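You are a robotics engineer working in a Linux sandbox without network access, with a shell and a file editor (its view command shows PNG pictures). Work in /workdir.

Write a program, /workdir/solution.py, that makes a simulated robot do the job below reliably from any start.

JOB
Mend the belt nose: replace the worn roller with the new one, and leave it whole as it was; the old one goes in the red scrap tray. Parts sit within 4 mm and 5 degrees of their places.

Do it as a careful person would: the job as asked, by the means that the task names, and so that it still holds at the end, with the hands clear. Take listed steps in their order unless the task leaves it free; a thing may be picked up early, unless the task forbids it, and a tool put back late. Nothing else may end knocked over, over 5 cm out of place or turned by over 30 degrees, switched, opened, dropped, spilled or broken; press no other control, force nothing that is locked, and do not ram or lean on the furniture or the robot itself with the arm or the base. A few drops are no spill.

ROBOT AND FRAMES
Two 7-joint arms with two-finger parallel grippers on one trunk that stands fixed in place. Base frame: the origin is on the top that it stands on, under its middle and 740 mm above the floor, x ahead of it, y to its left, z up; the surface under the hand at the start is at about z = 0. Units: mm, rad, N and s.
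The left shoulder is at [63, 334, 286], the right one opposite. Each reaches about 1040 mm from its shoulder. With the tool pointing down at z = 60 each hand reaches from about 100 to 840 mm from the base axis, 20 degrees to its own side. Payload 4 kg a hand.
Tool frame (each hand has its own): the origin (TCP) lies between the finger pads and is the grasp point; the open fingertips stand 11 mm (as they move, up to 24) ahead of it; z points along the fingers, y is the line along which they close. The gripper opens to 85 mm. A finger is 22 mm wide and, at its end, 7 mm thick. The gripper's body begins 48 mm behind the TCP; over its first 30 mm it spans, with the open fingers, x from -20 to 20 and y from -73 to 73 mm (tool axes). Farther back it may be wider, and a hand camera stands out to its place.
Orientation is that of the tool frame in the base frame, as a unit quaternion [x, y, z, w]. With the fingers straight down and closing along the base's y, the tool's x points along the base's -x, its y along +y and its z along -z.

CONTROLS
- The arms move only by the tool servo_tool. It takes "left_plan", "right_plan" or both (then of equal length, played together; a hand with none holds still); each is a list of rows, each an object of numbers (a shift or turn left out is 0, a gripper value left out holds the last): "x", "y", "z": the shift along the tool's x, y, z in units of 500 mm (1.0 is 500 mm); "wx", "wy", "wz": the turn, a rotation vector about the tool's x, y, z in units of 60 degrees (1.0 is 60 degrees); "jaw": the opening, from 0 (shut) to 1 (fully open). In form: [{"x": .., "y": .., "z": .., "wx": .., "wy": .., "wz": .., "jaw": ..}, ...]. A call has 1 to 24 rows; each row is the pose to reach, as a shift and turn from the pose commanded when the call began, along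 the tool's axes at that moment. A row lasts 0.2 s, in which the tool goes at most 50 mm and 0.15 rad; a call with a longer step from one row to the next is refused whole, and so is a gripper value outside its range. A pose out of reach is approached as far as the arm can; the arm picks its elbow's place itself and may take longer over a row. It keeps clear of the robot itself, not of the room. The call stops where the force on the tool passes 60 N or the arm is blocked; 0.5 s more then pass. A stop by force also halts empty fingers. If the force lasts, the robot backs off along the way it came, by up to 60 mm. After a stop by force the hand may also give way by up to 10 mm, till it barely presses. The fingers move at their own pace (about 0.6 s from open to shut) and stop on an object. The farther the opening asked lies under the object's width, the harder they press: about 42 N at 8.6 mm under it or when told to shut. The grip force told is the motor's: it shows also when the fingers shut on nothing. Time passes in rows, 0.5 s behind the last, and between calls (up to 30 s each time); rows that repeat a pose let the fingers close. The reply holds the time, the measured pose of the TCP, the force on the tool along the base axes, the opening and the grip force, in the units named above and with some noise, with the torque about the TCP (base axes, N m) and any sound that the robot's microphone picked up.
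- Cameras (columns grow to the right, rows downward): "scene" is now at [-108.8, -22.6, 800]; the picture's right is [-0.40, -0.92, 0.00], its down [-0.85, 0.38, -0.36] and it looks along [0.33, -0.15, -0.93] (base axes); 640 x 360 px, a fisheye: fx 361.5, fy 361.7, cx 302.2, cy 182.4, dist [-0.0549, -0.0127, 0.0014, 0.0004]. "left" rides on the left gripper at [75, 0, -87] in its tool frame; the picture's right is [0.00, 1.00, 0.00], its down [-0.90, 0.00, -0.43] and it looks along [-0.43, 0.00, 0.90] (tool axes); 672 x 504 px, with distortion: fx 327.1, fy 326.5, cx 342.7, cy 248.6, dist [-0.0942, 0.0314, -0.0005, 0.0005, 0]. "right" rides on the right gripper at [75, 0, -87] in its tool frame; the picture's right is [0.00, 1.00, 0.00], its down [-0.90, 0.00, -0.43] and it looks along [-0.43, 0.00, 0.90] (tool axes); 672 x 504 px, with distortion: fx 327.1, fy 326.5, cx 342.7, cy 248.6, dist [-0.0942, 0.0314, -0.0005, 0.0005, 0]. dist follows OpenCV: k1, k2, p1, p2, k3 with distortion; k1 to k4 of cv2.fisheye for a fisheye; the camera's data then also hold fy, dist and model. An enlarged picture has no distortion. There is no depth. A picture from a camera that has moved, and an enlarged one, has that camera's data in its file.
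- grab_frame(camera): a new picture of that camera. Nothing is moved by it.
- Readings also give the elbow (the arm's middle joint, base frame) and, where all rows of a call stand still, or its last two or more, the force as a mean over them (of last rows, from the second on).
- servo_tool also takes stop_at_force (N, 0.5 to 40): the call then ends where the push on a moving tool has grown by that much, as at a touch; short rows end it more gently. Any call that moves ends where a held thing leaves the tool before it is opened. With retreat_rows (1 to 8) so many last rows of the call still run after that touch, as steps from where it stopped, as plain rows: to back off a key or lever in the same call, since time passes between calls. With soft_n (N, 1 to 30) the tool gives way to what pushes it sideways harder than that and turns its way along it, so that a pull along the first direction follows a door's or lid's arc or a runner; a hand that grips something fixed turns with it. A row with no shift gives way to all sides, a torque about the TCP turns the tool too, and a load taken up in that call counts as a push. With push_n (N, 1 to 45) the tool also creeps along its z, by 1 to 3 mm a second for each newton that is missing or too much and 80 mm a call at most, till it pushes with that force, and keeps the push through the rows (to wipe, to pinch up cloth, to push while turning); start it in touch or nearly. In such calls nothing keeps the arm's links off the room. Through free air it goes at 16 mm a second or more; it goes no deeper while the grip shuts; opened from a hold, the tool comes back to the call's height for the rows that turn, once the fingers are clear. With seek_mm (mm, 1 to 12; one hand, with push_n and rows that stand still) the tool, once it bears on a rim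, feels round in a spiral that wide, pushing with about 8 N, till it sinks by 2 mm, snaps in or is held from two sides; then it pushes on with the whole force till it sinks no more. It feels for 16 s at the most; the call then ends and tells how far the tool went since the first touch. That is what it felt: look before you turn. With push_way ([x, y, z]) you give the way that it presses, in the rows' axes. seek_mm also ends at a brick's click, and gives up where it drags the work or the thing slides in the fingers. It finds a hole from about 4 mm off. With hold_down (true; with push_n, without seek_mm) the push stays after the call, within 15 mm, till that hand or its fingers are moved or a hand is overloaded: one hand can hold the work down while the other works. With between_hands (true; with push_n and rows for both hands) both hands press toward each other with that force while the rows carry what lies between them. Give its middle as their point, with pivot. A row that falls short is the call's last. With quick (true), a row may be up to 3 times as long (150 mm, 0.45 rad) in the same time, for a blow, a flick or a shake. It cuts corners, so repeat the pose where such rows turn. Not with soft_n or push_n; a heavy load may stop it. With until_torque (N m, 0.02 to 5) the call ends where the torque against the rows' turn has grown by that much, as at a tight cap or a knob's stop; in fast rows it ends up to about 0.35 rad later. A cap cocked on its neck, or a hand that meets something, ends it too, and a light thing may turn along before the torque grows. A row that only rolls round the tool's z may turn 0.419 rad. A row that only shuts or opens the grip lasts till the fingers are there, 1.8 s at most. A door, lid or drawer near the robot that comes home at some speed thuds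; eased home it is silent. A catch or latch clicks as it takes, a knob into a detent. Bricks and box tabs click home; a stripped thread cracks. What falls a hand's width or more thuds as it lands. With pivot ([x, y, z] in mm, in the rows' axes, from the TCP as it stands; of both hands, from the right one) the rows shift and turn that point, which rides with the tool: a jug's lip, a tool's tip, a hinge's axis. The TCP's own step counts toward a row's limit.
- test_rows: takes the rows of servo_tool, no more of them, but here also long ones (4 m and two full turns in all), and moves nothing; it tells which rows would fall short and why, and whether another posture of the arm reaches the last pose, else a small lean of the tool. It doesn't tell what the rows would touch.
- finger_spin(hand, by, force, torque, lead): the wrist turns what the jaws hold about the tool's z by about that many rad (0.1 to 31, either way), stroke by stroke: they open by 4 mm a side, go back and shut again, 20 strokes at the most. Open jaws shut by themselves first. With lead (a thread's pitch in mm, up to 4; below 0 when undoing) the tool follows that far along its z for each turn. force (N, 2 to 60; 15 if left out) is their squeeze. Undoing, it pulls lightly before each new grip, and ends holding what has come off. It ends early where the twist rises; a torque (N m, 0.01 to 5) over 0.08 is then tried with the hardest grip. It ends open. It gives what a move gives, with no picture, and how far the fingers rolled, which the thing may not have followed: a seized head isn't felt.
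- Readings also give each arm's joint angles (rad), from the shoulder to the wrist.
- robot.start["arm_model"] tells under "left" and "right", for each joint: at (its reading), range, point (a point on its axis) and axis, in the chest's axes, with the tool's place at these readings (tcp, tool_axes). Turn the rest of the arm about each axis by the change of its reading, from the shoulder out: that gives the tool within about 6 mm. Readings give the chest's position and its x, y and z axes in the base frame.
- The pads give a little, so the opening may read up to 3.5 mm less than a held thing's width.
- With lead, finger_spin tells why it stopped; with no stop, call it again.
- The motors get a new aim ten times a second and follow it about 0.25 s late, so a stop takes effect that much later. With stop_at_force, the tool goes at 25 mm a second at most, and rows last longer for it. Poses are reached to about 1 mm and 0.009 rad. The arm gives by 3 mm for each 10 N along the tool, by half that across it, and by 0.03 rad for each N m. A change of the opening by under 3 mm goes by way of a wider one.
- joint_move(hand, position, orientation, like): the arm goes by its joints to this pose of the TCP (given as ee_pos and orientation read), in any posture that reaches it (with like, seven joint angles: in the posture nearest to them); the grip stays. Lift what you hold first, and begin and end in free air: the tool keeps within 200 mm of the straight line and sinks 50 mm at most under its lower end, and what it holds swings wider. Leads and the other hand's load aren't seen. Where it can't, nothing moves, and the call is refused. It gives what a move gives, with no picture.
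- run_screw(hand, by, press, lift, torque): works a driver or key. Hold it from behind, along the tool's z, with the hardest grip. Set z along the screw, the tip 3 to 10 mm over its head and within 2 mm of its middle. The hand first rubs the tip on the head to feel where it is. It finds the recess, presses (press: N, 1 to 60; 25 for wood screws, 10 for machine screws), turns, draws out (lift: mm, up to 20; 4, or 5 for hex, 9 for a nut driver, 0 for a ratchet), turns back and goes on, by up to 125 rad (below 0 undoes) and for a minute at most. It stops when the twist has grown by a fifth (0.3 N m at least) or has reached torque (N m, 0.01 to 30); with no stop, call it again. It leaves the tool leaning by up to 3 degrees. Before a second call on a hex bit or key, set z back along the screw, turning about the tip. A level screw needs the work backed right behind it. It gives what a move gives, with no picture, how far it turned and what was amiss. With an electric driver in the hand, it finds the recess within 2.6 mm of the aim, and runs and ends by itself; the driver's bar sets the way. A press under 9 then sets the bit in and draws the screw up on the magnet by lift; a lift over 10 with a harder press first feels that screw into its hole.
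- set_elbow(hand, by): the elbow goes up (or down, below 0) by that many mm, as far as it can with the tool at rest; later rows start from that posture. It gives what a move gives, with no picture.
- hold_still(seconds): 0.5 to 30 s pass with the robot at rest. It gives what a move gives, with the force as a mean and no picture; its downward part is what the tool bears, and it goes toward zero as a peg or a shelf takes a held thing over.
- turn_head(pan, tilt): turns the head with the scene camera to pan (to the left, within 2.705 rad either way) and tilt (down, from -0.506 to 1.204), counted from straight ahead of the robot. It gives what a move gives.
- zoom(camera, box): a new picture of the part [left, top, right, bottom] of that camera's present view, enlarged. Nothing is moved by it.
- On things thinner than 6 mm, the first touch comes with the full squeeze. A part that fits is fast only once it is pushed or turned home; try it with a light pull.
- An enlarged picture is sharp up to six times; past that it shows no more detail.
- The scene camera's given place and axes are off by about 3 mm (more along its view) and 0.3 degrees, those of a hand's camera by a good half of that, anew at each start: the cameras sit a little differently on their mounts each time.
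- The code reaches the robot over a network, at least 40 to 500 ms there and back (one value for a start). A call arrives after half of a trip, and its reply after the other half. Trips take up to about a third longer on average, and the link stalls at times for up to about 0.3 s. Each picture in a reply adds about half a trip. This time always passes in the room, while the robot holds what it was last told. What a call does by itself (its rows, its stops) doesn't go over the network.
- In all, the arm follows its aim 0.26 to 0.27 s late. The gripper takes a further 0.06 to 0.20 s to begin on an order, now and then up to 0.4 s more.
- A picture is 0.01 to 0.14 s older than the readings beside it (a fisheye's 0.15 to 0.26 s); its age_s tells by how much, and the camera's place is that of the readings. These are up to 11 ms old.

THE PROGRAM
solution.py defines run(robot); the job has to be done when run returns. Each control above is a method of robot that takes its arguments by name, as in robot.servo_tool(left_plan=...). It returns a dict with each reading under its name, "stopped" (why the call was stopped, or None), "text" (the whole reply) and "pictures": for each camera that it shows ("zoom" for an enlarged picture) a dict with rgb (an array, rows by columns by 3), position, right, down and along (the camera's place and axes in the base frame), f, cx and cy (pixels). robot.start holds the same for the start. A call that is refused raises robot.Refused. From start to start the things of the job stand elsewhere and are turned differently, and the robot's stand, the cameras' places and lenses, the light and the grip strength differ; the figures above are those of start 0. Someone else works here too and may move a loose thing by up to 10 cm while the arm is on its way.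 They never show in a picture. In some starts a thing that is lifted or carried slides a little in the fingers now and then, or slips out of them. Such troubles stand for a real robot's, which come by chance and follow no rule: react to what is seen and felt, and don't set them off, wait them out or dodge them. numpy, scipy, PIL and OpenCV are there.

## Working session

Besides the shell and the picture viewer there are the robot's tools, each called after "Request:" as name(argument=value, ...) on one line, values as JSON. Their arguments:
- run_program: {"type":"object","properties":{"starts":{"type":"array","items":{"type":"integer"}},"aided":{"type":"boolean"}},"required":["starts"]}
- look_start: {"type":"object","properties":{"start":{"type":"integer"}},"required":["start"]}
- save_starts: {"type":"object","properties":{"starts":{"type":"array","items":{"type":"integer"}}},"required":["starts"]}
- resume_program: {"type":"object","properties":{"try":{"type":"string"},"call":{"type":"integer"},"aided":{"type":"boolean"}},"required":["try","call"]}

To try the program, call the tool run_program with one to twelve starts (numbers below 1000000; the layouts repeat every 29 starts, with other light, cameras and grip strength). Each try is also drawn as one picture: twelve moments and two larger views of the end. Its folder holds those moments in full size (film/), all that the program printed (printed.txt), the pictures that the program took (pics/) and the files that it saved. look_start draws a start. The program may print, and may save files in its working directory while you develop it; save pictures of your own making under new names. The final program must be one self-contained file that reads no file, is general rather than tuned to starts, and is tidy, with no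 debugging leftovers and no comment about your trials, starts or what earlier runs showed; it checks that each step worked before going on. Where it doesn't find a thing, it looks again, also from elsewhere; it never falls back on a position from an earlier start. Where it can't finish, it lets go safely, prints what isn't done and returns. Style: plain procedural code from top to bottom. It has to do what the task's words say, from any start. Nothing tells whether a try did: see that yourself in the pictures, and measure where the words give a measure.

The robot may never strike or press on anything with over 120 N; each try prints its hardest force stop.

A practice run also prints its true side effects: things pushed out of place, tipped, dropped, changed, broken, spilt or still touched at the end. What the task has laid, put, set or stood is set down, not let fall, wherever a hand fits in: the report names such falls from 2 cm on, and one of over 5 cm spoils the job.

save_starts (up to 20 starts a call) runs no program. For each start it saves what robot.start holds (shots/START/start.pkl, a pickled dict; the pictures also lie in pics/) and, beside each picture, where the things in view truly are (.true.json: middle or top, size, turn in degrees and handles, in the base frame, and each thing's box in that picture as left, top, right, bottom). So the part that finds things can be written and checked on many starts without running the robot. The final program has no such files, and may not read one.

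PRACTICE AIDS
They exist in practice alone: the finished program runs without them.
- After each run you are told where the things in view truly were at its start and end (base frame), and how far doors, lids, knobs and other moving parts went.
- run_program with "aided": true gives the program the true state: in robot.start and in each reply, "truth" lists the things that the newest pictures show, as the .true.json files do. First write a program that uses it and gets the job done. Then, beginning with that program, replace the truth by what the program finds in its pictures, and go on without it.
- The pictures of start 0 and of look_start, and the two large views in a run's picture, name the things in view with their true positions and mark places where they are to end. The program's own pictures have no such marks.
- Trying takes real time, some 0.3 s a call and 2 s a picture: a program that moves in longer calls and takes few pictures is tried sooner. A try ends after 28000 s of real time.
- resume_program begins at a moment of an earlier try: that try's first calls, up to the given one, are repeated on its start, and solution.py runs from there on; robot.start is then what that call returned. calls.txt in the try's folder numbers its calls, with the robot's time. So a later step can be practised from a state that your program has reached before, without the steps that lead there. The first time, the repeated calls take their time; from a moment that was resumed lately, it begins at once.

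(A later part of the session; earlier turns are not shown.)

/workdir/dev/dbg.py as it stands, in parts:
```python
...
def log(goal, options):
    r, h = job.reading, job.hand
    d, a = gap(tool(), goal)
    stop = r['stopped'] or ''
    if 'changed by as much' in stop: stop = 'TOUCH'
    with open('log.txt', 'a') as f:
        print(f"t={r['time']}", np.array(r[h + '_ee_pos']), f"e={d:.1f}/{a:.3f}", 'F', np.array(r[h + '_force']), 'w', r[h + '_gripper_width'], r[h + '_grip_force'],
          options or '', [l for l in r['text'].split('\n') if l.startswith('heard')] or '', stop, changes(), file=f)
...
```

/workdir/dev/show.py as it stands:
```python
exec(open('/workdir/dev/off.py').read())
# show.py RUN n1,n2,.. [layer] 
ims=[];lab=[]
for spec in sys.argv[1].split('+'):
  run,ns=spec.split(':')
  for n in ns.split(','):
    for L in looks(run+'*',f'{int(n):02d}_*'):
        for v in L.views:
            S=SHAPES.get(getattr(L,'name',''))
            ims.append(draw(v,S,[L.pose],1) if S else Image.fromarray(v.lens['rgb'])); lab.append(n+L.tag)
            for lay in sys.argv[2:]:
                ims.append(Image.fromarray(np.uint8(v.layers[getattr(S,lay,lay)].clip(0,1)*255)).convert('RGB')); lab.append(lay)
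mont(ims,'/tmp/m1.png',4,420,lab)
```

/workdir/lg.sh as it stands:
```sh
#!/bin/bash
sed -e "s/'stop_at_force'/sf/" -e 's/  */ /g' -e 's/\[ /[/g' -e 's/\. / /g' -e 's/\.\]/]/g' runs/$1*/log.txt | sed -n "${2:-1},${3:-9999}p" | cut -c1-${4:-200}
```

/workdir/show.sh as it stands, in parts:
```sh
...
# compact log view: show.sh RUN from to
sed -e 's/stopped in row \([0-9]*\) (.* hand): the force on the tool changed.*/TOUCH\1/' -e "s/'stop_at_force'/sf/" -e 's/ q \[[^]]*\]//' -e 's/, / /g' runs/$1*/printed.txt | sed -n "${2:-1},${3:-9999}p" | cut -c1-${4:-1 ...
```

```bash
cd /workdir && ./lg.sh 015_start126 1 400 230 | grep -v '# route' | tail -48
```

```text
t=225.0 [190.2 -146.8 63.9] e=0.8/0.000 F [0.2 -0.2 0.3] w 14.0 26.0 {sf: 25} [keep in hand [3.7 -0 27.7] tilt 1]
t=230.1 [100.7 -208.1 120.9] e=2.0/0.004 F [-1.2 0.7 -0.1] w 14.0 25.8 
 # 24 fit near clip held sr d [-0.1 0 -1.1 -0.1 -1.5 -0.1] sup [78 80 79] fill 0.96 ERR [0.3 0.2 -1.3 -0.2] 
t=233.0 [99.7 -207.3 111 ] e=0.3/0.004 F [-0.2 -0.7 -0.6] w 14.0 25.7 {sf: 6} 
t=236.1 [100.3 -208.2 97 ] e=6.1/0.008 F [0.3 -1.4 1.1] w 14.0 25.8 {sf: 16} ['heard: snap'] TOUCH 
 # lowered [-0.1 -0.9 -1.1 -0.1 -0.4 -0 ] ['heard: snap']
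t=238.6 [100.4 -208.1 96.9] e=0.0/0.000 F [0.6 0.5 -0.5] w 35.9 0.1 {'jaw': 36.0} 
t=240.4 [114.3 -193.9 137.1] e=1.0/0.000 F [-0.1 -0.8 -0.1] w 35.9 0.1 
 # 25 fit near clip sr d [-0.2 -0.6 -0.6 0 0 0.1] sup [79 94 86] fill 0.96 ERR [-0 -0 -0.6 -0 ] 
 # grip far clip hold [1.1 0 41.4] -4.0 like 0 0 0.0 0.0 0.03
t=245.8 [373.2 -329.9 86.1] e=2.8/0.007 F [0.5 0.9 0 ] w 35.9 0.0 
 # 26 fit far clip sr d [1.8 0.9 -1.4 0 0 -3 ] sup [0 0 0] fill 0.0 ERR [-50.9 59.7 -0.7 8.9] 
t=249.7 [371.5 -329.9 240.8] e=1.3/0.005 F [0.2 0.2 0 ] w 35.9 0.1 
 # spot far clip
 # peak right [448.3 -329 ] 52.0 1.17
 # peak right [321.1 -539.6] 36.0 0.36
 # peak right [374 -489.2] 52.0 0.36
 # 27 fit far clip sr d [-0.5 -1.6 2.4 0 0 -4 ] sup [66 94 92] fill 1.0 ERR [-0 0.9 2.4 0 ] 
 # grip far clip hold [1.1 0 41.4] -4.0 like 0 0 18.02 0.0 18.2
t=258.3 [421.9 -327.1 143.3] e=1.7/0.004 F [0.2 -1.1 0.3] w 35.9 0.1 
t=262.4 [450 -325.2 88.9] e=2.9/0.006 F [-0.7 0.7 -0.2] w 35.9 0.0 
 # 28 fit far clip sr d [0.2 0 -0.8 0 0 -0.1] sup [95 80 93] fill 1.0 ERR [0.2 1 1.6 -0.1] 
 # grip far clip hold [1.1 0 41.4] -4.0 like 0 0 17.69 0.0 17.87
t=266.7 [451.7 -329.1 53.2] e=10.4/0.006 F [-1.8 0.7 1.9] w 35.9 0.0 {sf: 5} TOUCH 
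t=269.0 [451.9 -329.2 53.3] e=0.0/0.000 F [-0.5 0.9 1.7] w 35.9 0.0 {'jaw': 36.0} 
t=270.8 [453.4 -327.7 97.4] e=1.2/0.002 F [0.3 0 -0.4] w 35.9 0.1 
 # grip far clip hold [1.1 0 41.4] -4.0 like 0 0 17.69 0.0 17.87
t=272.6 [453 -326.9 87.5] e=0.9/0.005 F [0.7 -0.6 -0.1] w 35.9 0.0 
 # 29 fit far clip sr d [0.1 -0.1 -0.1 0 0 -0 ] sup [94 80 91] fill 1.0 ERR [0.3 0.9 1.5 -0.1] 
 # grip far clip hold [1.1 0 41.4] -4.0 like 0 0 18.48 0.0 18.66
t=277.1 [449.9 -328.4 51.5] e=8.7/0.008 F [-0.6 1 1.9] w 35.9 0.2 {sf: 5} TOUCH 
t=279.4 [450.1 -328.5 51.6] e=0.0/0.000 F [0 0.6 2.4] w 35.9 0.1 {'jaw': 36.0} 
t=281.3 [451.7 -326.8 96.2] e=1.0/0.005 F [-0.1 0.1 -0.9] w 35.9 0.1 
 # grip far clip hold [1.1 0 41.4] -4.0 like 0 0 18.48 0.0 18.66
t=283.1 [453 -327.7 87.5] e=0.9/0.004 F [-0.3 -0.2 -0.2] w 35.9 0.0 
 # 30 fit far clip sr d [-0.2 0.1 0 0 0 0 ] sup [95 81 91] fill 1.0 ERR [0 0.9 1.5 -0.1] 
 # grip far clip hold [1.1 0 41.4] -4.0 like 0 0 18.12 0.0 18.3
t=287.6 [450.7 -327 50.7] e=8.3/0.003 F [-0.6 1.5 1.1] w 35.9 0.0 {sf: 5} TOUCH 
t=289.9 [450.8 -327 50.9] e=0.0/0.000 F [-0.4 1.3 2.1] w 35.9 0.0 {'jaw': 36.0} 
t=291.6 [453.4 -325.8 95.6] e=1.3/0.007 F [0.1 0.7 0.6] w 35.9 0.1 
 # grip far clip hold [1.1 0 41.4] -4.0 like 0 0 18.12 0.0 18.3
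t=293.4 [451.9 -327 87.7] e=0.3/0.006 F [0.7 0.5 0.1] w 35.9 0.0 
 # 31 fit far clip sr d [0.2 -0.2 0 0 0 -0 ] sup [95 80 93] fill 1.0 ERR [0.2 0.7 1.5 -0.1] 
 # grip far clip hold [1.1 0 41.4] -4.0 like 0 0 19.37 0.0 19.56
t=297.8 [449.6 -329.7 51.9] e=9.0/0.001 F [0.3 -0.2 -0.1] w 35.9 0.2 {sf: 5} TOUCH 
t=300.0 [449.8 -329.8 52 ] e=0.0/0.000 F [-1 0.4 1.6] w 35.9 0.1 {'jaw': 36.0} 
t=301.8 [451.4 -327.6 96.5] e=0.7/0.000 F [0.1 0 0 ] w 35.9 0.1 
t=305.6 [384.6 -495.1 339.9] e=2.9/0.003 F [-0.5 0.6 -0.4] w 35.9 0.0 
```

```bash
cd /workdir && python3 dev/show.py '015_start117:10,12+015_start120:24,25,27+015_start126:28'
```

```text
(no output)
```

View /tmp/m1.png

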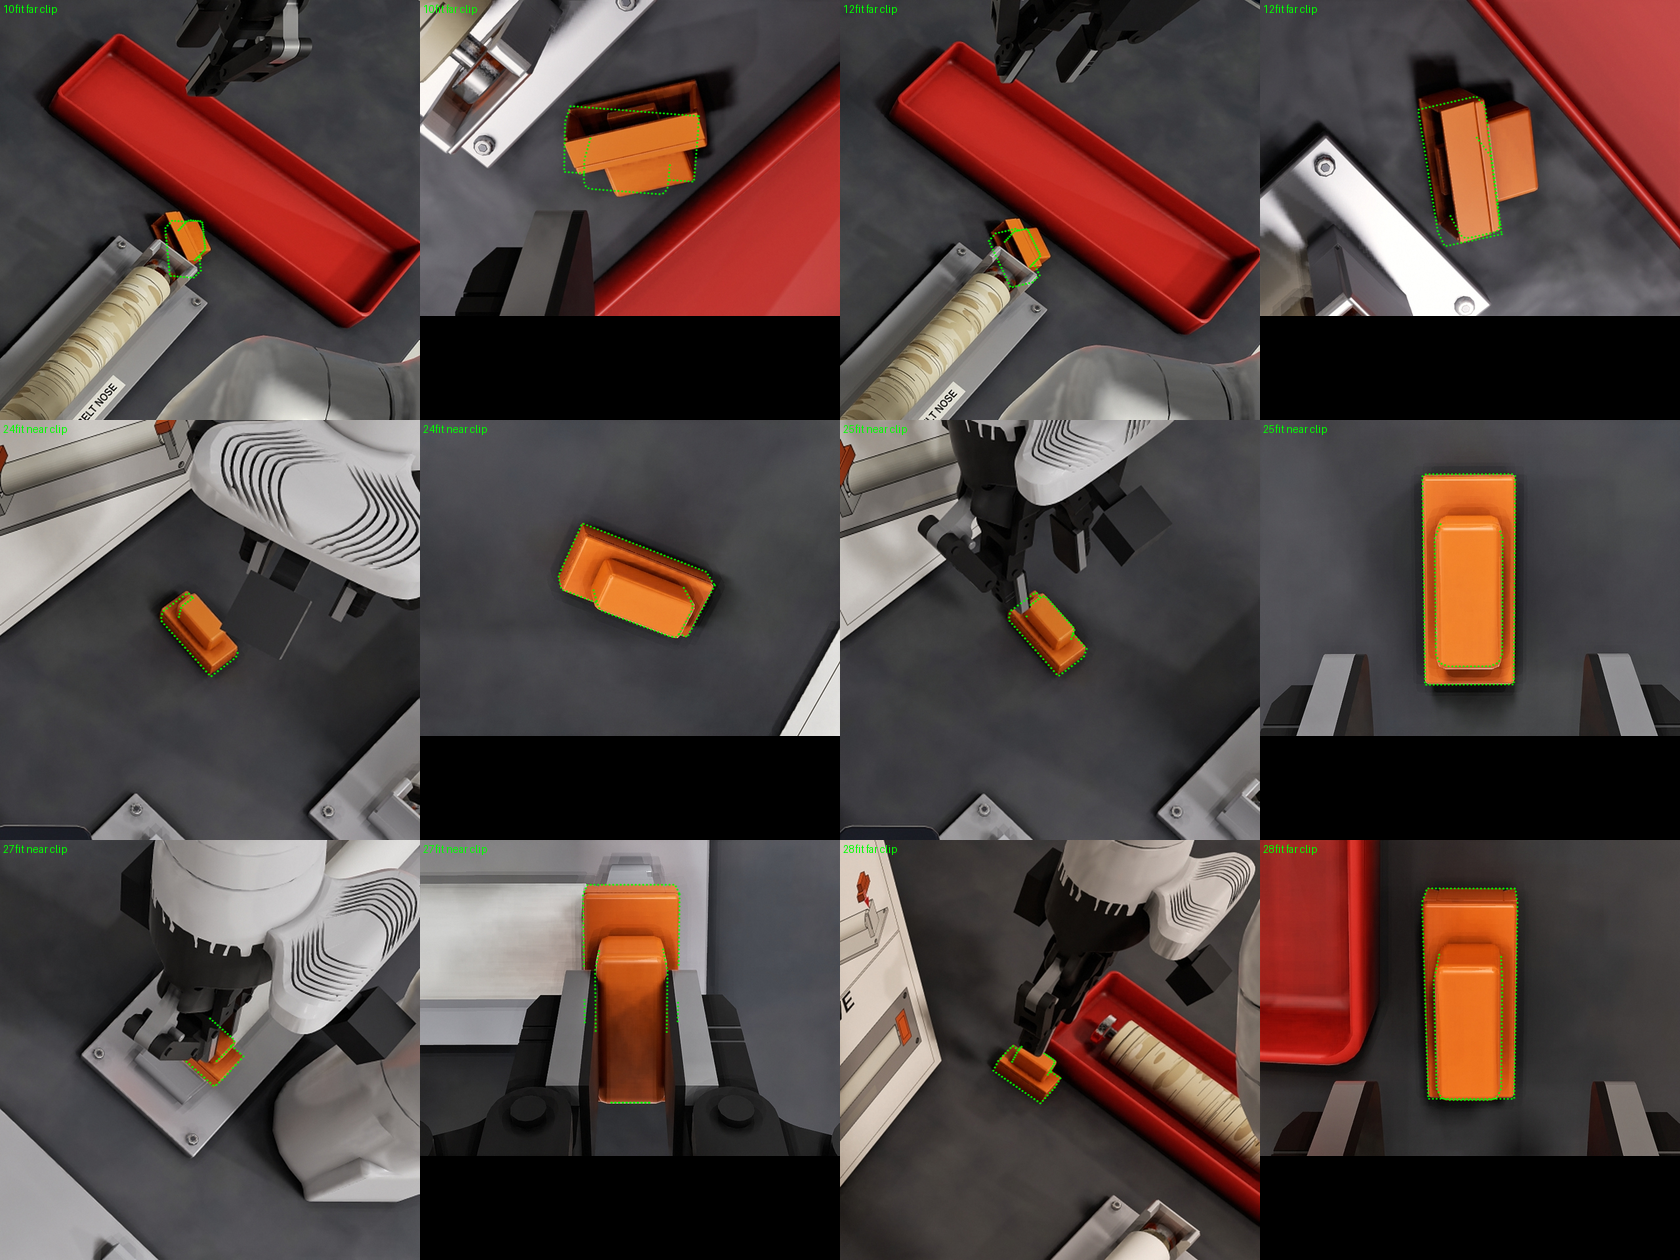

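View /workdir/runs/015_start126/film.png

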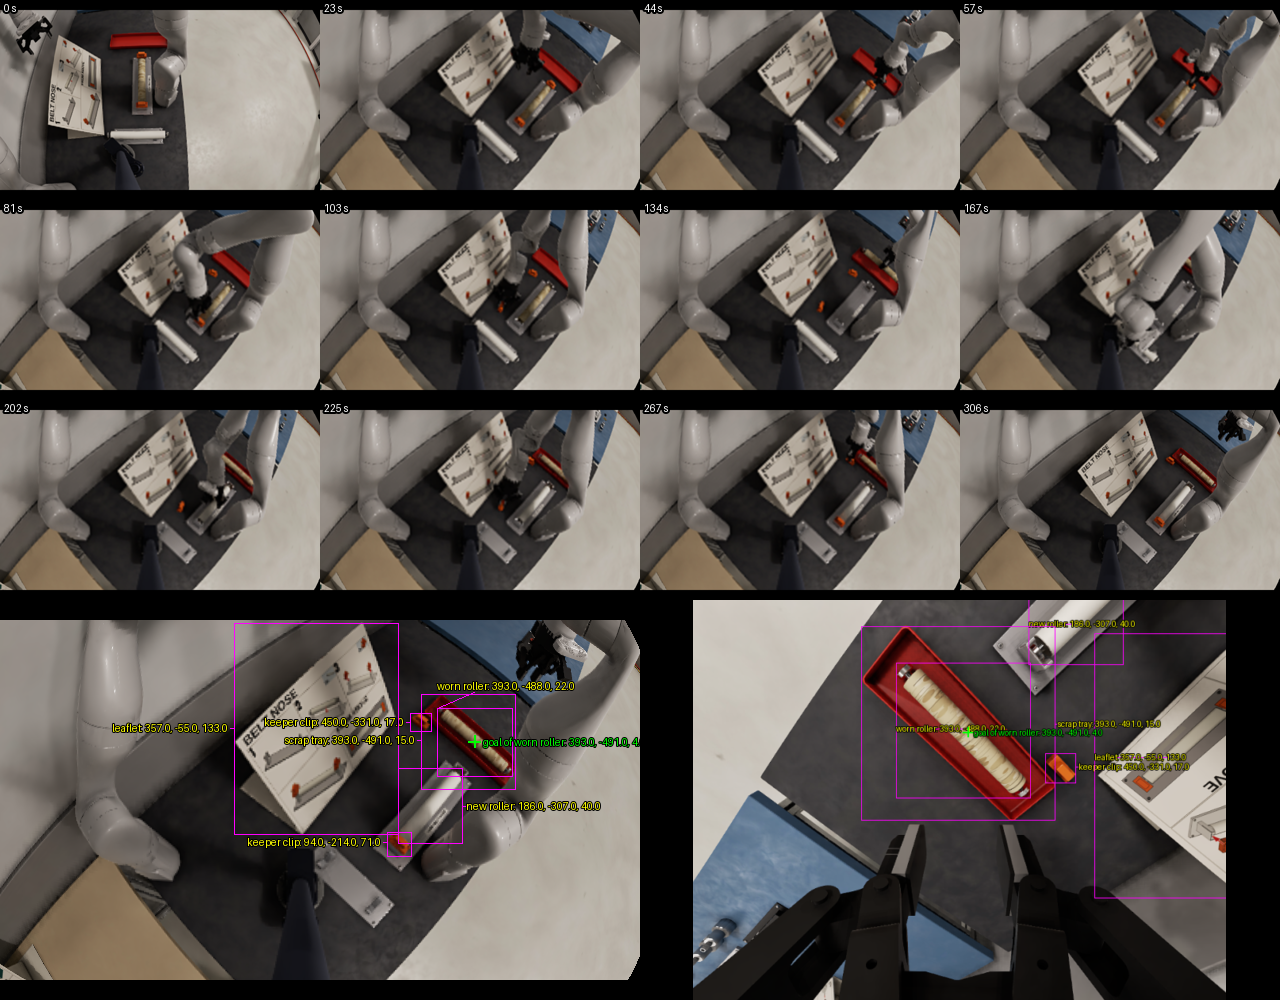

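```bash
cd /workdir && cat > sum.sh <<'EOF'
#!/bin/bash
# sum.sh RUN: the unusual lines of each log
for d in runs/$1*; do echo "== $d $(tail -1 $d/printed.txt | cut -c1-70)"; python3 - $d <<'PY'
import sys,re
L=open(sys.argv[1]+'/log.txt').read().split('\n')
gr=[];lo=[]
for l in L:
    l=re.sub(r'\s+',' ',l).replace('[ ','[')
    if '# grip' in l: gr.append(l.split()[-1]); continue
    if '# lowered' in l: lo.append(re.findall(r'[-\d.]+',l)[2]); continue
    m=re.search(r'ERR \[([^\]]*)\]',l)
    if m:
        e=[abs(float(x)) for x in m.group(1).split()]
        f=float(re.search(r'fill ([\d.]+)',l).group(1))
        lim=(9 if 'tray' in l else 7 if 'worn' in l else 4.2)
        if max(e)>lim or f<.7: print('  ',l[:150])
    elif 'LOST' in l or 'stopped in' in l or 'push_n' in l or 'thud' in l: print('  ',l[:190])
    elif '# route' in l and float(l.split()[2])>4: print('  ',l[:150])
print('   grips',' '.join(gr[1::2]),'| lowered',' '.join(lo))
PY
done
EOF
chmod +x sum.sh; ./sum.sh 015 | cut -c1-170 | grep -v '117' | head -120
```

```text
== runs/015_start116 The belt nose is mended and the worn roller is in the scrap tray.
    # 4 fit new roller sr d [-0.5 2.2 7.9 0. -3.4 0.3] sup [97 94 94] fill 0.98 ERR [2.5 3.7 7.9 0.3] 
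    # 20 fit new roller sr d [-0.7 0.7 -1.2 -0. -0.6 1. ] sup [92 90 93] fill 0.99 ERR [-0.3 3.5 6.7 1.3] 
   grips 0.04 0.5 2.84 1.55 0.49 0.03 | lowered 0.2 -0.1 0.1 -0.7 -0.9 -0.6
    # 4 fit new roller sr d [8.8 -0.4 -0.6 -0. 0.1 -0.8] sup [93 89 90] fill 0.98 ERR [-0.5 4.8 -0.6 0.2] 
   t=58.2 [356.6 -357.3 92.2] e=31.9/0.048 F [-0.4 -0.8 1.3] w 0.1 24.9 stopped in row 10 (right hand): the held thing left the tool; the commanded pose is now the measur
    # LOST far clip
    # 10 fit far clip sr d [-1. -0.1 -3.7 0. 0. -5.2] sup [32 32 33] fill 0.84 ERR [-4.6 -0.8 3.3 -19.2] 
    # 11 fit far clip sr d [0. 3.9 -1.2 0. 0. -1.6] sup [33 25 28] fill 0.91 ERR [4.1 1. 5.8 8.4] 
    # 12 fit far clip sr d [-3.4 2.7 -3.5 0. 0. -6.2] sup [26 73 47] fill 0.72 ERR [-4.7 7.8 3.5 -0.2] 
    # 13 fit far clip sr d [-2. 13.4 7.8 0. 0. -10.2] sup [36 49 43] fill 0.78 ERR [0.5 9.9 14.8 -0.2] 
    # 14 fit far clip sr d [1.3 2. 7.4 0. 0. -6.2] sup [54 43 43] fill 0.87 ERR [0.8 6.6 14.4 -0.2] 
    # 15 fit far clip sr d [-2.2 10.1 6.8 0. 0. -10.2] sup [56 43 43] fill 0.84 ERR [0.8 6.7 13.8 -0.2] 
    # 16 fit far clip sr d [6.6 -1.5 -1.5 0. 0. -1.6] sup [24 17 17] fill 0.63 ERR [-5.4 -10.3 5.5 -23.6] 
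    # 17 fit far clip sr d [-1.9 8.3 4.5 0. 0. 4.1] sup [37 31 32] fill 0.57 ERR [1.5 5. 11.5 14.1] 
    # 18 fit far clip s d [8.8 3.7 4.6 0. 0. -10.4] sup [8 30 13] fill 0.56 ERR [-471.8 -85. 11.6 -36.4] 
    # 19 fit far clip sr d [-5.3 11.7 29.2 0. 0. 6.1] sup [35 45 43] fill 1.0 ERR [-2.6 13.8 36.2 0.1] 
    # 20 fit far clip sr d [6. -1.3 6.1 0. 0. 6. ] sup [33 15 27] fill 0.62 ERR [14.5 -8.1 13.1 -60. ] 
    # 21 fit far clip s d [8.3 3.7 5. 0. 0. -10.3] sup [8 30 13] fill 0.62 ERR [-472.3 -84.8 12. -36.3] 
    # 22 fit far clip s d [1.6 4.3 5.6 0. 0. 1.9] sup [41 31 32] fill 0.69 ERR [2.2 5. 12.6 -4.1] 
    # 23 fit far clip s d [1.9 0. -0.6 0. 0. -0.6] sup [0 0 0] fill 0.0 ERR [8.6 76.4 6.4 -22.6] 
    # 24 fit far clip sr d [-0.1 1. -4. 0. 0. -10.3] sup [31 70 59] fill 0.8 ERR [4.5 -1.9 3. -0.3] 
    # 25 fit far clip s d [6.2 4.3 6.1 0. 0. -12. ] sup [5 29 8] fill 0.56 ERR [-474. -83.3 13.1 -38. ] 
    # 26 fit far clip sr d [0.3 4.4 10.4 0. 0. -2.2] sup [37 42 38] fill 0.66 ERR [0.5 11.2 17.4 -0.2] 
    # 27 fit far clip sr d [-3.7 6.7 1.9 0. 0. -3.9] sup [26 25 29] fill 0.81 ERR [-0.1 3.1 8.9 6.1] 
    # 28 fit far clip sr d [2.3 2.7 -1.6 0. 0. -4.1] sup [0 11 0] fill 0.34 ERR [-478.1 -83. 5.4 -30.1] 
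   grips 0.04 | lowered 
== runs/015_start118 The belt nose is mended and the worn roller is in the scrap tray.
    # 1 fit far clip s d [-4.9 0.7 1. 0. 0. -0.9] sup [76 89 87] fill 1.0 ERR [7.3 1.4 1. 0.1] [new [40. -202. 18.] -127.0 90] [keep [94. -214. 71.] -45.
    # 2 fit near clip s d [-0.6 -0.1 1.6 0. 0. -0. ] sup [77 92 87] fill 1.0 ERR [6.8 0.9 1.6 0.1] 
    # 3 fit tray sr d [-0.8 1.9 0. 0. 0. 1.4] sup [44 71 53] fill 0.99 ERR [10.2 0.3 0. 0.4] 
    # 4 fit new roller sr d [1.4 3.7 6.3 0. -2.7 2.2] sup [95 91 91] fill 0.98 ERR [6.6 0. 6.3 1.2] 
    # route 9.71 32
   grips 0.04 0.49 2.84 5.78 0.49 0.03 | lowered -0.2 0.1 -0.3 -1.3 -1. -0.9
== runs/015_start119 The belt nose is mended and the worn roller is in the scrap tray.
    # 2 fit near clip s d [1.8 0.6 1.7 0. 0. -0.3] sup [75 90 84] fill 1.0 ERR [-4.8 1.9 1.7 0.2] 
    # 4 fit new roller sr d [-0.9 5.7 7.2 -0. -3.9 0.4] sup [94 92 91] fill 0.98 ERR [-5.4 2.5 7.2 1.4] 
    # route 16.3 22
    # route 718.3 27
    # 20 fit new roller sr d [0.1 -0.5 -1.1 0. -0.1 -0.1] sup [85 72 76] fill 0.95 ERR [0.6 1.2 6.1 1.2] 
    # 28 fit far clip sr d [1.8 1.1 -0.5 0. 0. -0.6] sup [3 0 1] fill 0.0 ERR [-53.2 17.9 0.1 0.5] 
   t=291.1 [282.9 -398.3 101.2] e=2.9/0.063 F [0.6 0.3 0.8] w 14.3 40.2 {'push_n': 22, 'seek_mm': 4, 'push_way': [0.052267683093709855, 0.00436096744357012, 0.99862358837
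   grips 0.04 0.49 2.78 4.88 0.5 0.04 | lowered 4.7 0.3 0.4 16.9 0.1 -1.2 4.5
== runs/015_start120 Stopped: the near clip won't snap on. Not done: put the clips back on.
    # 23 fit near clip sr d [1.2 1.5 -0.9 0. 0. 0.5] sup [0 0 0] fill 0.0 ERR [-61.5 19.7 -0.6 2.4] 
    # route 9.37 11
   t=254.4 [98.5 -210.8 105.7] e=4.0/0.009 F [-5.1 -3.3 0.5] w 14.0 20.5 {'push_n': 22, 'seek_mm': 4, 'push_way': [-0.2592148396897737, 0.004061725433757102, 0.9658111457
   t=271.4 [97.3 -209.4 105.8] e=2.7/0.012 F [-2.7 -3.4 0.1] w 14.0 20.1 {'push_n': 22, 'seek_mm': 4, 'push_way': [-0.25691480527692234, 0.013912650246817967, 0.966333907
   t=292.5 [97.7 -209.7 102.8] e=4.8/0.007 F [-3.1 -4.3 0.7] w 14.0 20.6 {'push_n': 22, 'seek_mm': 4, 'push_way': [-0.2643388179768314, 0.007291526050806713, 0.9644023138
   t=309.1 [97.3 -209.6 105.5] e=2.8/0.010 F [-3.7 -2.3 -0.6] w 14.0 19.6 {'push_n': 22, 'seek_mm': 4, 'push_way': [-0.2617534993622984, 0.005965208282523782, 0.965116325
    # route 7.57 11
    # route 6.92 66
   grips 0.04 0.49 2.84 1.99 30.8 | lowered 0.1 -0.2 -0.4 -1.3 8.2 7.4 6.4 7.1
== runs/015_start121 The belt nose is mended and the worn roller is in the scrap tray.
    # route 6.42 68
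   grips 0.04 0.5 2.84 3.27 0.5 0.03 | lowered -0.5 -0.1 -1. -1.5 -1.6 -0.8
== runs/015_start122 The belt nose is mended and the worn roller is in the scrap tray.
    # 4 fit new roller sr d [-3.5 1.6 4.5 -0. 3.6 0.4] sup [95 89 90] fill 0.98 ERR [3.1 -1.7 4.5 -1.6] 
    # 20 fit new roller sr d [-0.2 -5.4 -13.6 0. 0.3 -0.8] sup [89 92 89] fill 0.99 ERR [-0.4 -3.6 -9.1 -2.6] 
    # route 40.48 79
   grips 0.04 0.49 2.83 31.36 0.49 0.03 | lowered 0.2 0.6 -0. -1.5 -1.6 -0.4
== runs/015_start123 The belt nose is mended and the worn roller is in the scrap tray.
    # 2 fit near clip s d [1.9 -2.6 0.4 0. 0. -0.5] sup [77 92 86] fill 1.0 ERR [1.7 4.9 0.4 0.1] 
   grips 0.04 0.49 2.82 1.94 0.49 0.03 | lowered 0.6 0. 0.6 -0.7 -0.9 -0.4
== runs/015_start124 The belt nose is mended and the worn roller is in the scrap tray.
   grips 0.04 0.49 2.81 2.0 0.49 0.03 | lowered -0.8 0. -0.5 -0.6 -1.1 -0.6
== runs/015_start125 The belt nose is mended and the worn roller is in the scrap tray.
    # 4 fit new roller sr d [1.9 3.6 5.3 0. -2.4 1.3] sup [96 91 92] fill 0.98 ERR [-3.6 1.5 5.3 0.3] 
   grips 0.04 0.49 2.76 4.73 0.58 0.03 | lowered -0.2 0.3 -0.4 -1.2 -1.4 -1.
== runs/015_start126 Stopped: the far clip can't be picked up. Not done: put the clips back
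    # 1 fit far clip s d [-3.3 10.2 -1. 0. 0. -0.8] sup [75 88 87] fill 1.0 ERR [-3.3 10.7 -1. 0.2] [new [18. -110. 30.] 45.0 0] [keep [94. -214. 71.] -4
    # 2 fit near clip s d [1.9 -2.4 0.6 0. 0. -0.4] sup [80 92 86] fill 1.0 ERR [-2.2 6.1 0.6 -0.1] 
    # 26 fit far clip sr d [1.8 0.9 -1.4 0. 0. -3. ] sup [0 0 0] fill 0.0 ERR [-50.9 59.7 -0.7 8.9] 
   grips 0.04 0.49 2.84 2.15 0.49 18.2 17.87 18.66 18.3 | lowered 0.3 -0.3 0. -0.8 -1.1
== runs/015_start127 The belt nose is mended and the worn roller is in the scrap tray.
    # 2 fit near clip s d [-3. 1.5 1.9 0. 0. 0.5] sup [80 92 86] fill 1.0 ERR [5.2 2.7 1.9 -0.2] 
    # 4 fit new roller sl d [1.6 15.5 7.7 -0. 0.1 -1.2] sup [62 85 83] fill 0.99 ERR [-0.8 -2.3 -4.3 -0.2] 
    # 5 fit near clip l d [-4. -2.2 4.4 0. 0. 0.4] sup [76 82 94] fill 1.0 ERR [0.6 0.7 4.4 0.3] 
    # 18 fit worn roller sl d [8.8 -0.6 0.7 -0. 0.7 -0.2] sup [48 94 88] fill 0.92 ERR [8. -0.3 0.7 -0. ] 
    # 21 fit new roller held sl d [0.1 0.1 -1.9 -0. -0.5 0.2] sup [88 95 94] fill 0.69 ERR [0.6 0.5 -1.3 0.2] 
    # 26 fit far clip sl d [0.3 0.1 0.1 0. 0. 0. ] sup [93 99 96] fill 0.69 ERR [-0.1 -0.9 0.6 -0.2] 
   grips 0.04 0.51 2.94 0.84 0.5 0.03 | lowered 0.9 -0.1 -0.5 -1.8 -0.8 -0.5
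```

```bash
cd /workdir && python3 dev/show.py '015_start116:20+015_start119:20+015_start122:20,21'; ./lg.sh 015_start119 1 400 200 | grep -v '# route 0' | sed -n '/# 9 fit/,/# 11 fit/p;/grip new/,$p' | cut -c1-175 | awk 'NR<48 || NR>62'
```

```text
 # 9 fit far clip sr d [0.1 0.1 0.2 0 0 0.3] sup [88 98 92] fill 1.0 ERR [0.5 0.2 0.2 0.3] 
 # grip far clip hold [1.1 0 41.4] -4.0 like 0 0 0.0 0.0 0.04
t=52.9 [281.2 -399.1 96.6] e=1.5/0.008 F [0.1 -0.1 -0.4] w 36.3 0.1 {sf: 5} 
t=54.1 [282.6 -399.9 95 ] e=0.8/0.009 F [0.5 0.6 0.3] w 36.3 0.0 
t=55.4 [282.6 -400 94.9] e=0.0/0.000 F [-0.1 0.3 0.4] w 13.8 39.8 {'jaw': 0} ['heard: pop'] 
t=57.2 [282.7 -399.4 115 ] e=0.6/0.000 F [-0.6 -0.1 -0.5] w 13.8 39.7 {sf: 25} [keep in hand [-0.5 -0.1 24.1] tilt 0]
 # park [391.7 -330.3] 1.6 1.8
t=61.1 [394 -330.2 85.7] e=1.7/0.003 F [0.5 -0.8 -0.6] w 13.8 39.6 
 # 10 fit far clip held sr d [-0.2 -0.2 -0.3 -0.1 0.9 0 ] sup [89 82 89] fill 1.0 ERR [0.6 0.4 0.1 -0 ] 
t=64.4 [392.4 -329.1 54 ] e=0.8/0.005 F [-0.5 -0.3 -0.3] w 13.8 39.9 {sf: 6} [keep in hand [-0.2 -0 29 ] tilt 2]
t=66.0 [391.6 -329.8 46.2] e=11.5/0.005 F [0.3 0.7 1.5] w 13.8 39.5 {sf: 3} TOUCH 
 # lowered [-1.3 1.1 4.7 0.2 -0.2 0.1] ['heard: pop']
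t=68.3 [390.5 -329.9 46.4] e=0.0/0.000 F [-0.4 -0.3 -0.2] w 35.7 0.1 {'jaw': 36.0} [keep [389 -331 17] -50.0 0]
t=70.0 [391.6 -327.7 91.7] e=1.0/0.003 F [0.1 0.2 0.4] w 35.7 0.0 
 # 11 fit far clip sr d [-1.7 1.1 0.5 0 0 0.1] sup [92 99 95] fill 1.0 ERR [0.8 -0.2 0.5 0.1] 
 # grip new roller hold [9.5 0 15.3] -32.0 like 12 12 0.71 0.0 3.83
t=156.6 [108.4 -158.1 104.7] e=0.6/0.005 F [0.4 -0.5 0.7] w 54.3 0.0 [keep [443 -309 17] -51.0 0]
t=159.1 [30.7 -164.7 81.3] e=1.8/0.008 F [0 0.1 -0.1] w 54.3 0.2 
 # 20 fit new roller sr d [0.1 -0.5 -1.1 0 -0.1 -0.1] sup [85 72 76] fill 0.95 ERR [0.6 1.2 6.1 1.2] 
 # grip new roller hold [9.5 0 15.3] -32.0 like 12 12 1.76 0.0 4.88
t=168.5 [14.1 -180.5 39.8] e=0.6/0.002 F [0 0.4 0.6] w 54.3 0.0 {sf: 5} 
t=169.8 [14.1 -180.5 39.9] e=0.6/0.005 F [-0.8 -0.3 0.4] w 54.3 0.1 
t=170.8 [14.5 -181.1 40.3] e=0.0/0.000 F [-0.2 -0.7 1 ] w 36.1 40.1 {'jaw': 0} 
t=172.7 [15.8 -180.9 59.3] e=1.7/0.008 F [-0.1 0 -3.9] w 36.1 39.8 {sf: 25} [new in hand [1.8 0.4 24.3] tilt 102]
t=178.8 [192.6 -314.6 141.4] e=2.9/0.006 F [0.4 0.6 -3.8] w 36.1 39.8 
t=180.2 [192.3 -313.7 111.5] e=2.5/0.006 F [-0.6 0.3 -3.7] w 36.1 40.3 
 # 21 fit new roller held sr d [1.1 0.2 -5.9 -0 1.3 0.4] sup [93 88 85] fill 0.99 ERR [2.3 -0.2 0.3 -0.6] 
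t=185.5 [194.4 -313.6 101 ] e=1.4/0.011 F [0 0.2 -4.1] w 36.1 39.4 {sf: 6} 
t=188.2 [195.1 -314.1 78 ] e=23.8/0.004 F [0.5 -1.6 -3.7] w 36.1 39.6 {sf: 10} TOUCH 
 # lowered [2.1 0.1 16.9 0.1 -0.1 -0.4] ['heard: pop', 'heard: pop']
t=190.8 [194.3 -312.4 106.8] e=2.5/0.007 F [0.5 -0.1 -3.3] w 36.1 39.8 
 # route 2.05 4
t=193.6 [192.4 -313.3 117.5] e=1.5/0.006 F [0 -0.2 -3.2] w 36.1 40.2 
 # 22 fit new roller held sr d [-0.5 -0.2 -0.8 0 1 -0.1] sup [90 89 85] fill 0.99 ERR [2 0.1 -0.7 0.1] 
t=198.2 [194.2 -314.4 102.4] e=0.7/0.005 F [0.1 0.6 -3.5] w 36.1 39.7 {sf: 6} 
t=202.1 [195.6 -315.1 62.3] e=7.1/0.007 F [-0.8 -0.5 -3.1] w 35.6 39.8 {sf: 10} TOUCH 
 # lowered [1.1 -0.7 0.1 0 0.1 -0.4] ['heard: pop', 'heard: pop']
t=204.2 [195.5 -315.4 62.3] e=0.0/0.000 F [0.4 0.6 -0.3] w 54.2 0.1 {'jaw': 54.0} [new [188 -308 40] -45.0 105]
t=205.9 [210.5 -331 100.6] e=1.0/0.003 F [0 0.4 -1.1] w 54.2 0.0 
 # 23 fit new roller sr d [0 0.8 -1.2 0 -0.2 0.1] sup [47 86 70] fill 0.97 ERR [-0.8 1.2 -1.2 0.1] 
t=212.3 [190.6 -307.6 228.8] e=1.5/0.005 F [0 -0.2 0.4] w 54.2 0.0 
t=214.0 [189.2 -305.9 240.2] e=1.9/0.004 F [-0.2 -0.5 -0.4] w 54.2 0.1 
 # spot new roller
 # peak right [189.4 -317.2] 136.0 0.34
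 # peak right [87.5 -79.8] 104.0 0.33
 # peak right [103.6 -142 ] 96.0 0.28
 # 24 fit new roller sr d [7.4 -7.6 19.7 -0 0.7 -1 ] sup [68 76 70] fill 0.98 ERR [-1.4 -1 -2.3 -0 ] 
t=249.5 [112.6 -195 135.8] e=1.7/0.000 F [0 -0.2 -0.8] w 35.6 0.0 
 # 27 fit near clip sr d [-0.3 -0.6 -0.7 0 0 0.4] sup [82 96 88] fill 1.0 ERR [0.2 -0.5 -0.7 0.4] 
 # grip far clip hold [1.1 0 41.4] -4.0 like 0 0 0.0 0.0 0.04
 # route 1.0 21
t=256.1 [393.5 -327.1 86.9] e=1.0/0.007 F [0.4 -0.1 -0.4] w 35.6 0.1 
 # 28 fit far clip sr d [1.8 1.1 -0.5 0 0 -0.6] sup [3 0 1] fill 0.0 ERR [-53.2 17.9 0.1 0.5] 
t=260.0 [388.4 -331.4 240.4] e=1.6/0.006 F [-0.7 0.3 0.3] w 35.6 0.1 
 # spot far clip
 # peak right [442.6 -306.9] 44.0 1.19
 # 29 fit far clip sr d [-0.3 -1.7 1.4 0 0 -5 ] sup [69 93 92] fill 1.0 ERR [0.9 0.2 1.4 -0 ] 
 # grip far clip hold [1.1 0 41.4] -4.0 like 0 0 0.0 0.0 0.04
t=265.2 [448.7 -303.6 88 ] e=2.8/0.007 F [0.6 1.3 -0.8] w 35.6 0.1 
 # 30 fit far clip sr d [0.1 -0.3 -1 0 0 0 ] sup [91 98 95] fill 1.0 ERR [1 -0.1 0.4 -0 ] 
 # grip far clip hold [1.1 0 41.4] -4.0 like 0 0 0.0 0.0 0.04
t=269.5 [443.5 -308.8 42.8] e=1.8/0.008 F [0.4 0.5 0.7] w 35.6 0.0 {sf: 5} 
t=270.7 [445.2 -307.8 41.3] e=0.7/0.009 F [-0.2 0.3 -0.5] w 35.6 0.1 
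t=272.0 [445.2 -307.8 41.2] e=0.0/0.000 F [1.3 0.2 -0.1] w 14.3 39.9 {'jaw': 0} 
t=273.8 [445.3 -308.3 61.6] e=0.6/0.002 F [0 -0.5 0 ] w 14.3 39.6 {sf: 25} [keep in hand [-0.3 0.3 24.7] tilt 0]
t=278.5 [281.6 -399.3 119.8] e=0.9/0.008 F [-0.2 0.3 0 ] w 14.3 40.2 [keep in hand [-0.4 0.3 26.9] tilt 1]
 # 31 fit far clip held sr d [-0.6 -0.1 -2.8 -0 0.8 0 ] sup [87 80 87] fill 1.0 ERR [0.6 0.3 -0.4 -0 ] 
t=280.8 [281.9 -399.6 111.4] e=0.3/0.010 F [1 0.1 -0.6] w 14.3 39.8 {sf: 6} 
t=283.3 [281.7 -400.3 102.5] e=11.3/0.004 F [0.2 0.1 0.7] w 14.3 39.6 {sf: 16} TOUCH [keep in hand [0.8 -0 30.5] tilt 4]
 # lowered [-0.4 -0.2 4.5 0.2 -0.2 0.1] []
t=291.1 [282.9 -398.3 101.2] e=2.9/0.063 F [0.6 0.3 0.8] w 14.3 40.2 {'push_n': 22, 'seek_mm': 4, 'push_way': [0.052267683093709855, 0.00436096744357012, 0.9986235883790104]} 
t=293.5 [282.9 -398.3 101.2] e=0.0/0.000 F [-0.7 -0.1 -0.6] w 36.2 0.2 {'jaw': 36.0} 
t=295.2 [285.2 -393.7 146.7] e=1.2/0.004 F [0.3 -0.1 -0.1] w 36.2 0.1 
 # 32 fit far clip sr d [0.1 0.1 0.1 0 0 -0 ] sup [89 98 93] fill 1.0 ERR [0.5 0.1 0.1 -0 ] 
t=301.4 [408.5 -509.8 241.9] e=1.8/0.008 F [0.2 0.9 -1.1] w 36.2 0.1 
t=305.2 [460 -597.1 295.1] e=3.0/0.006 F [-0.1 -0.4 -0.2] w 36.2 0.1 
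```

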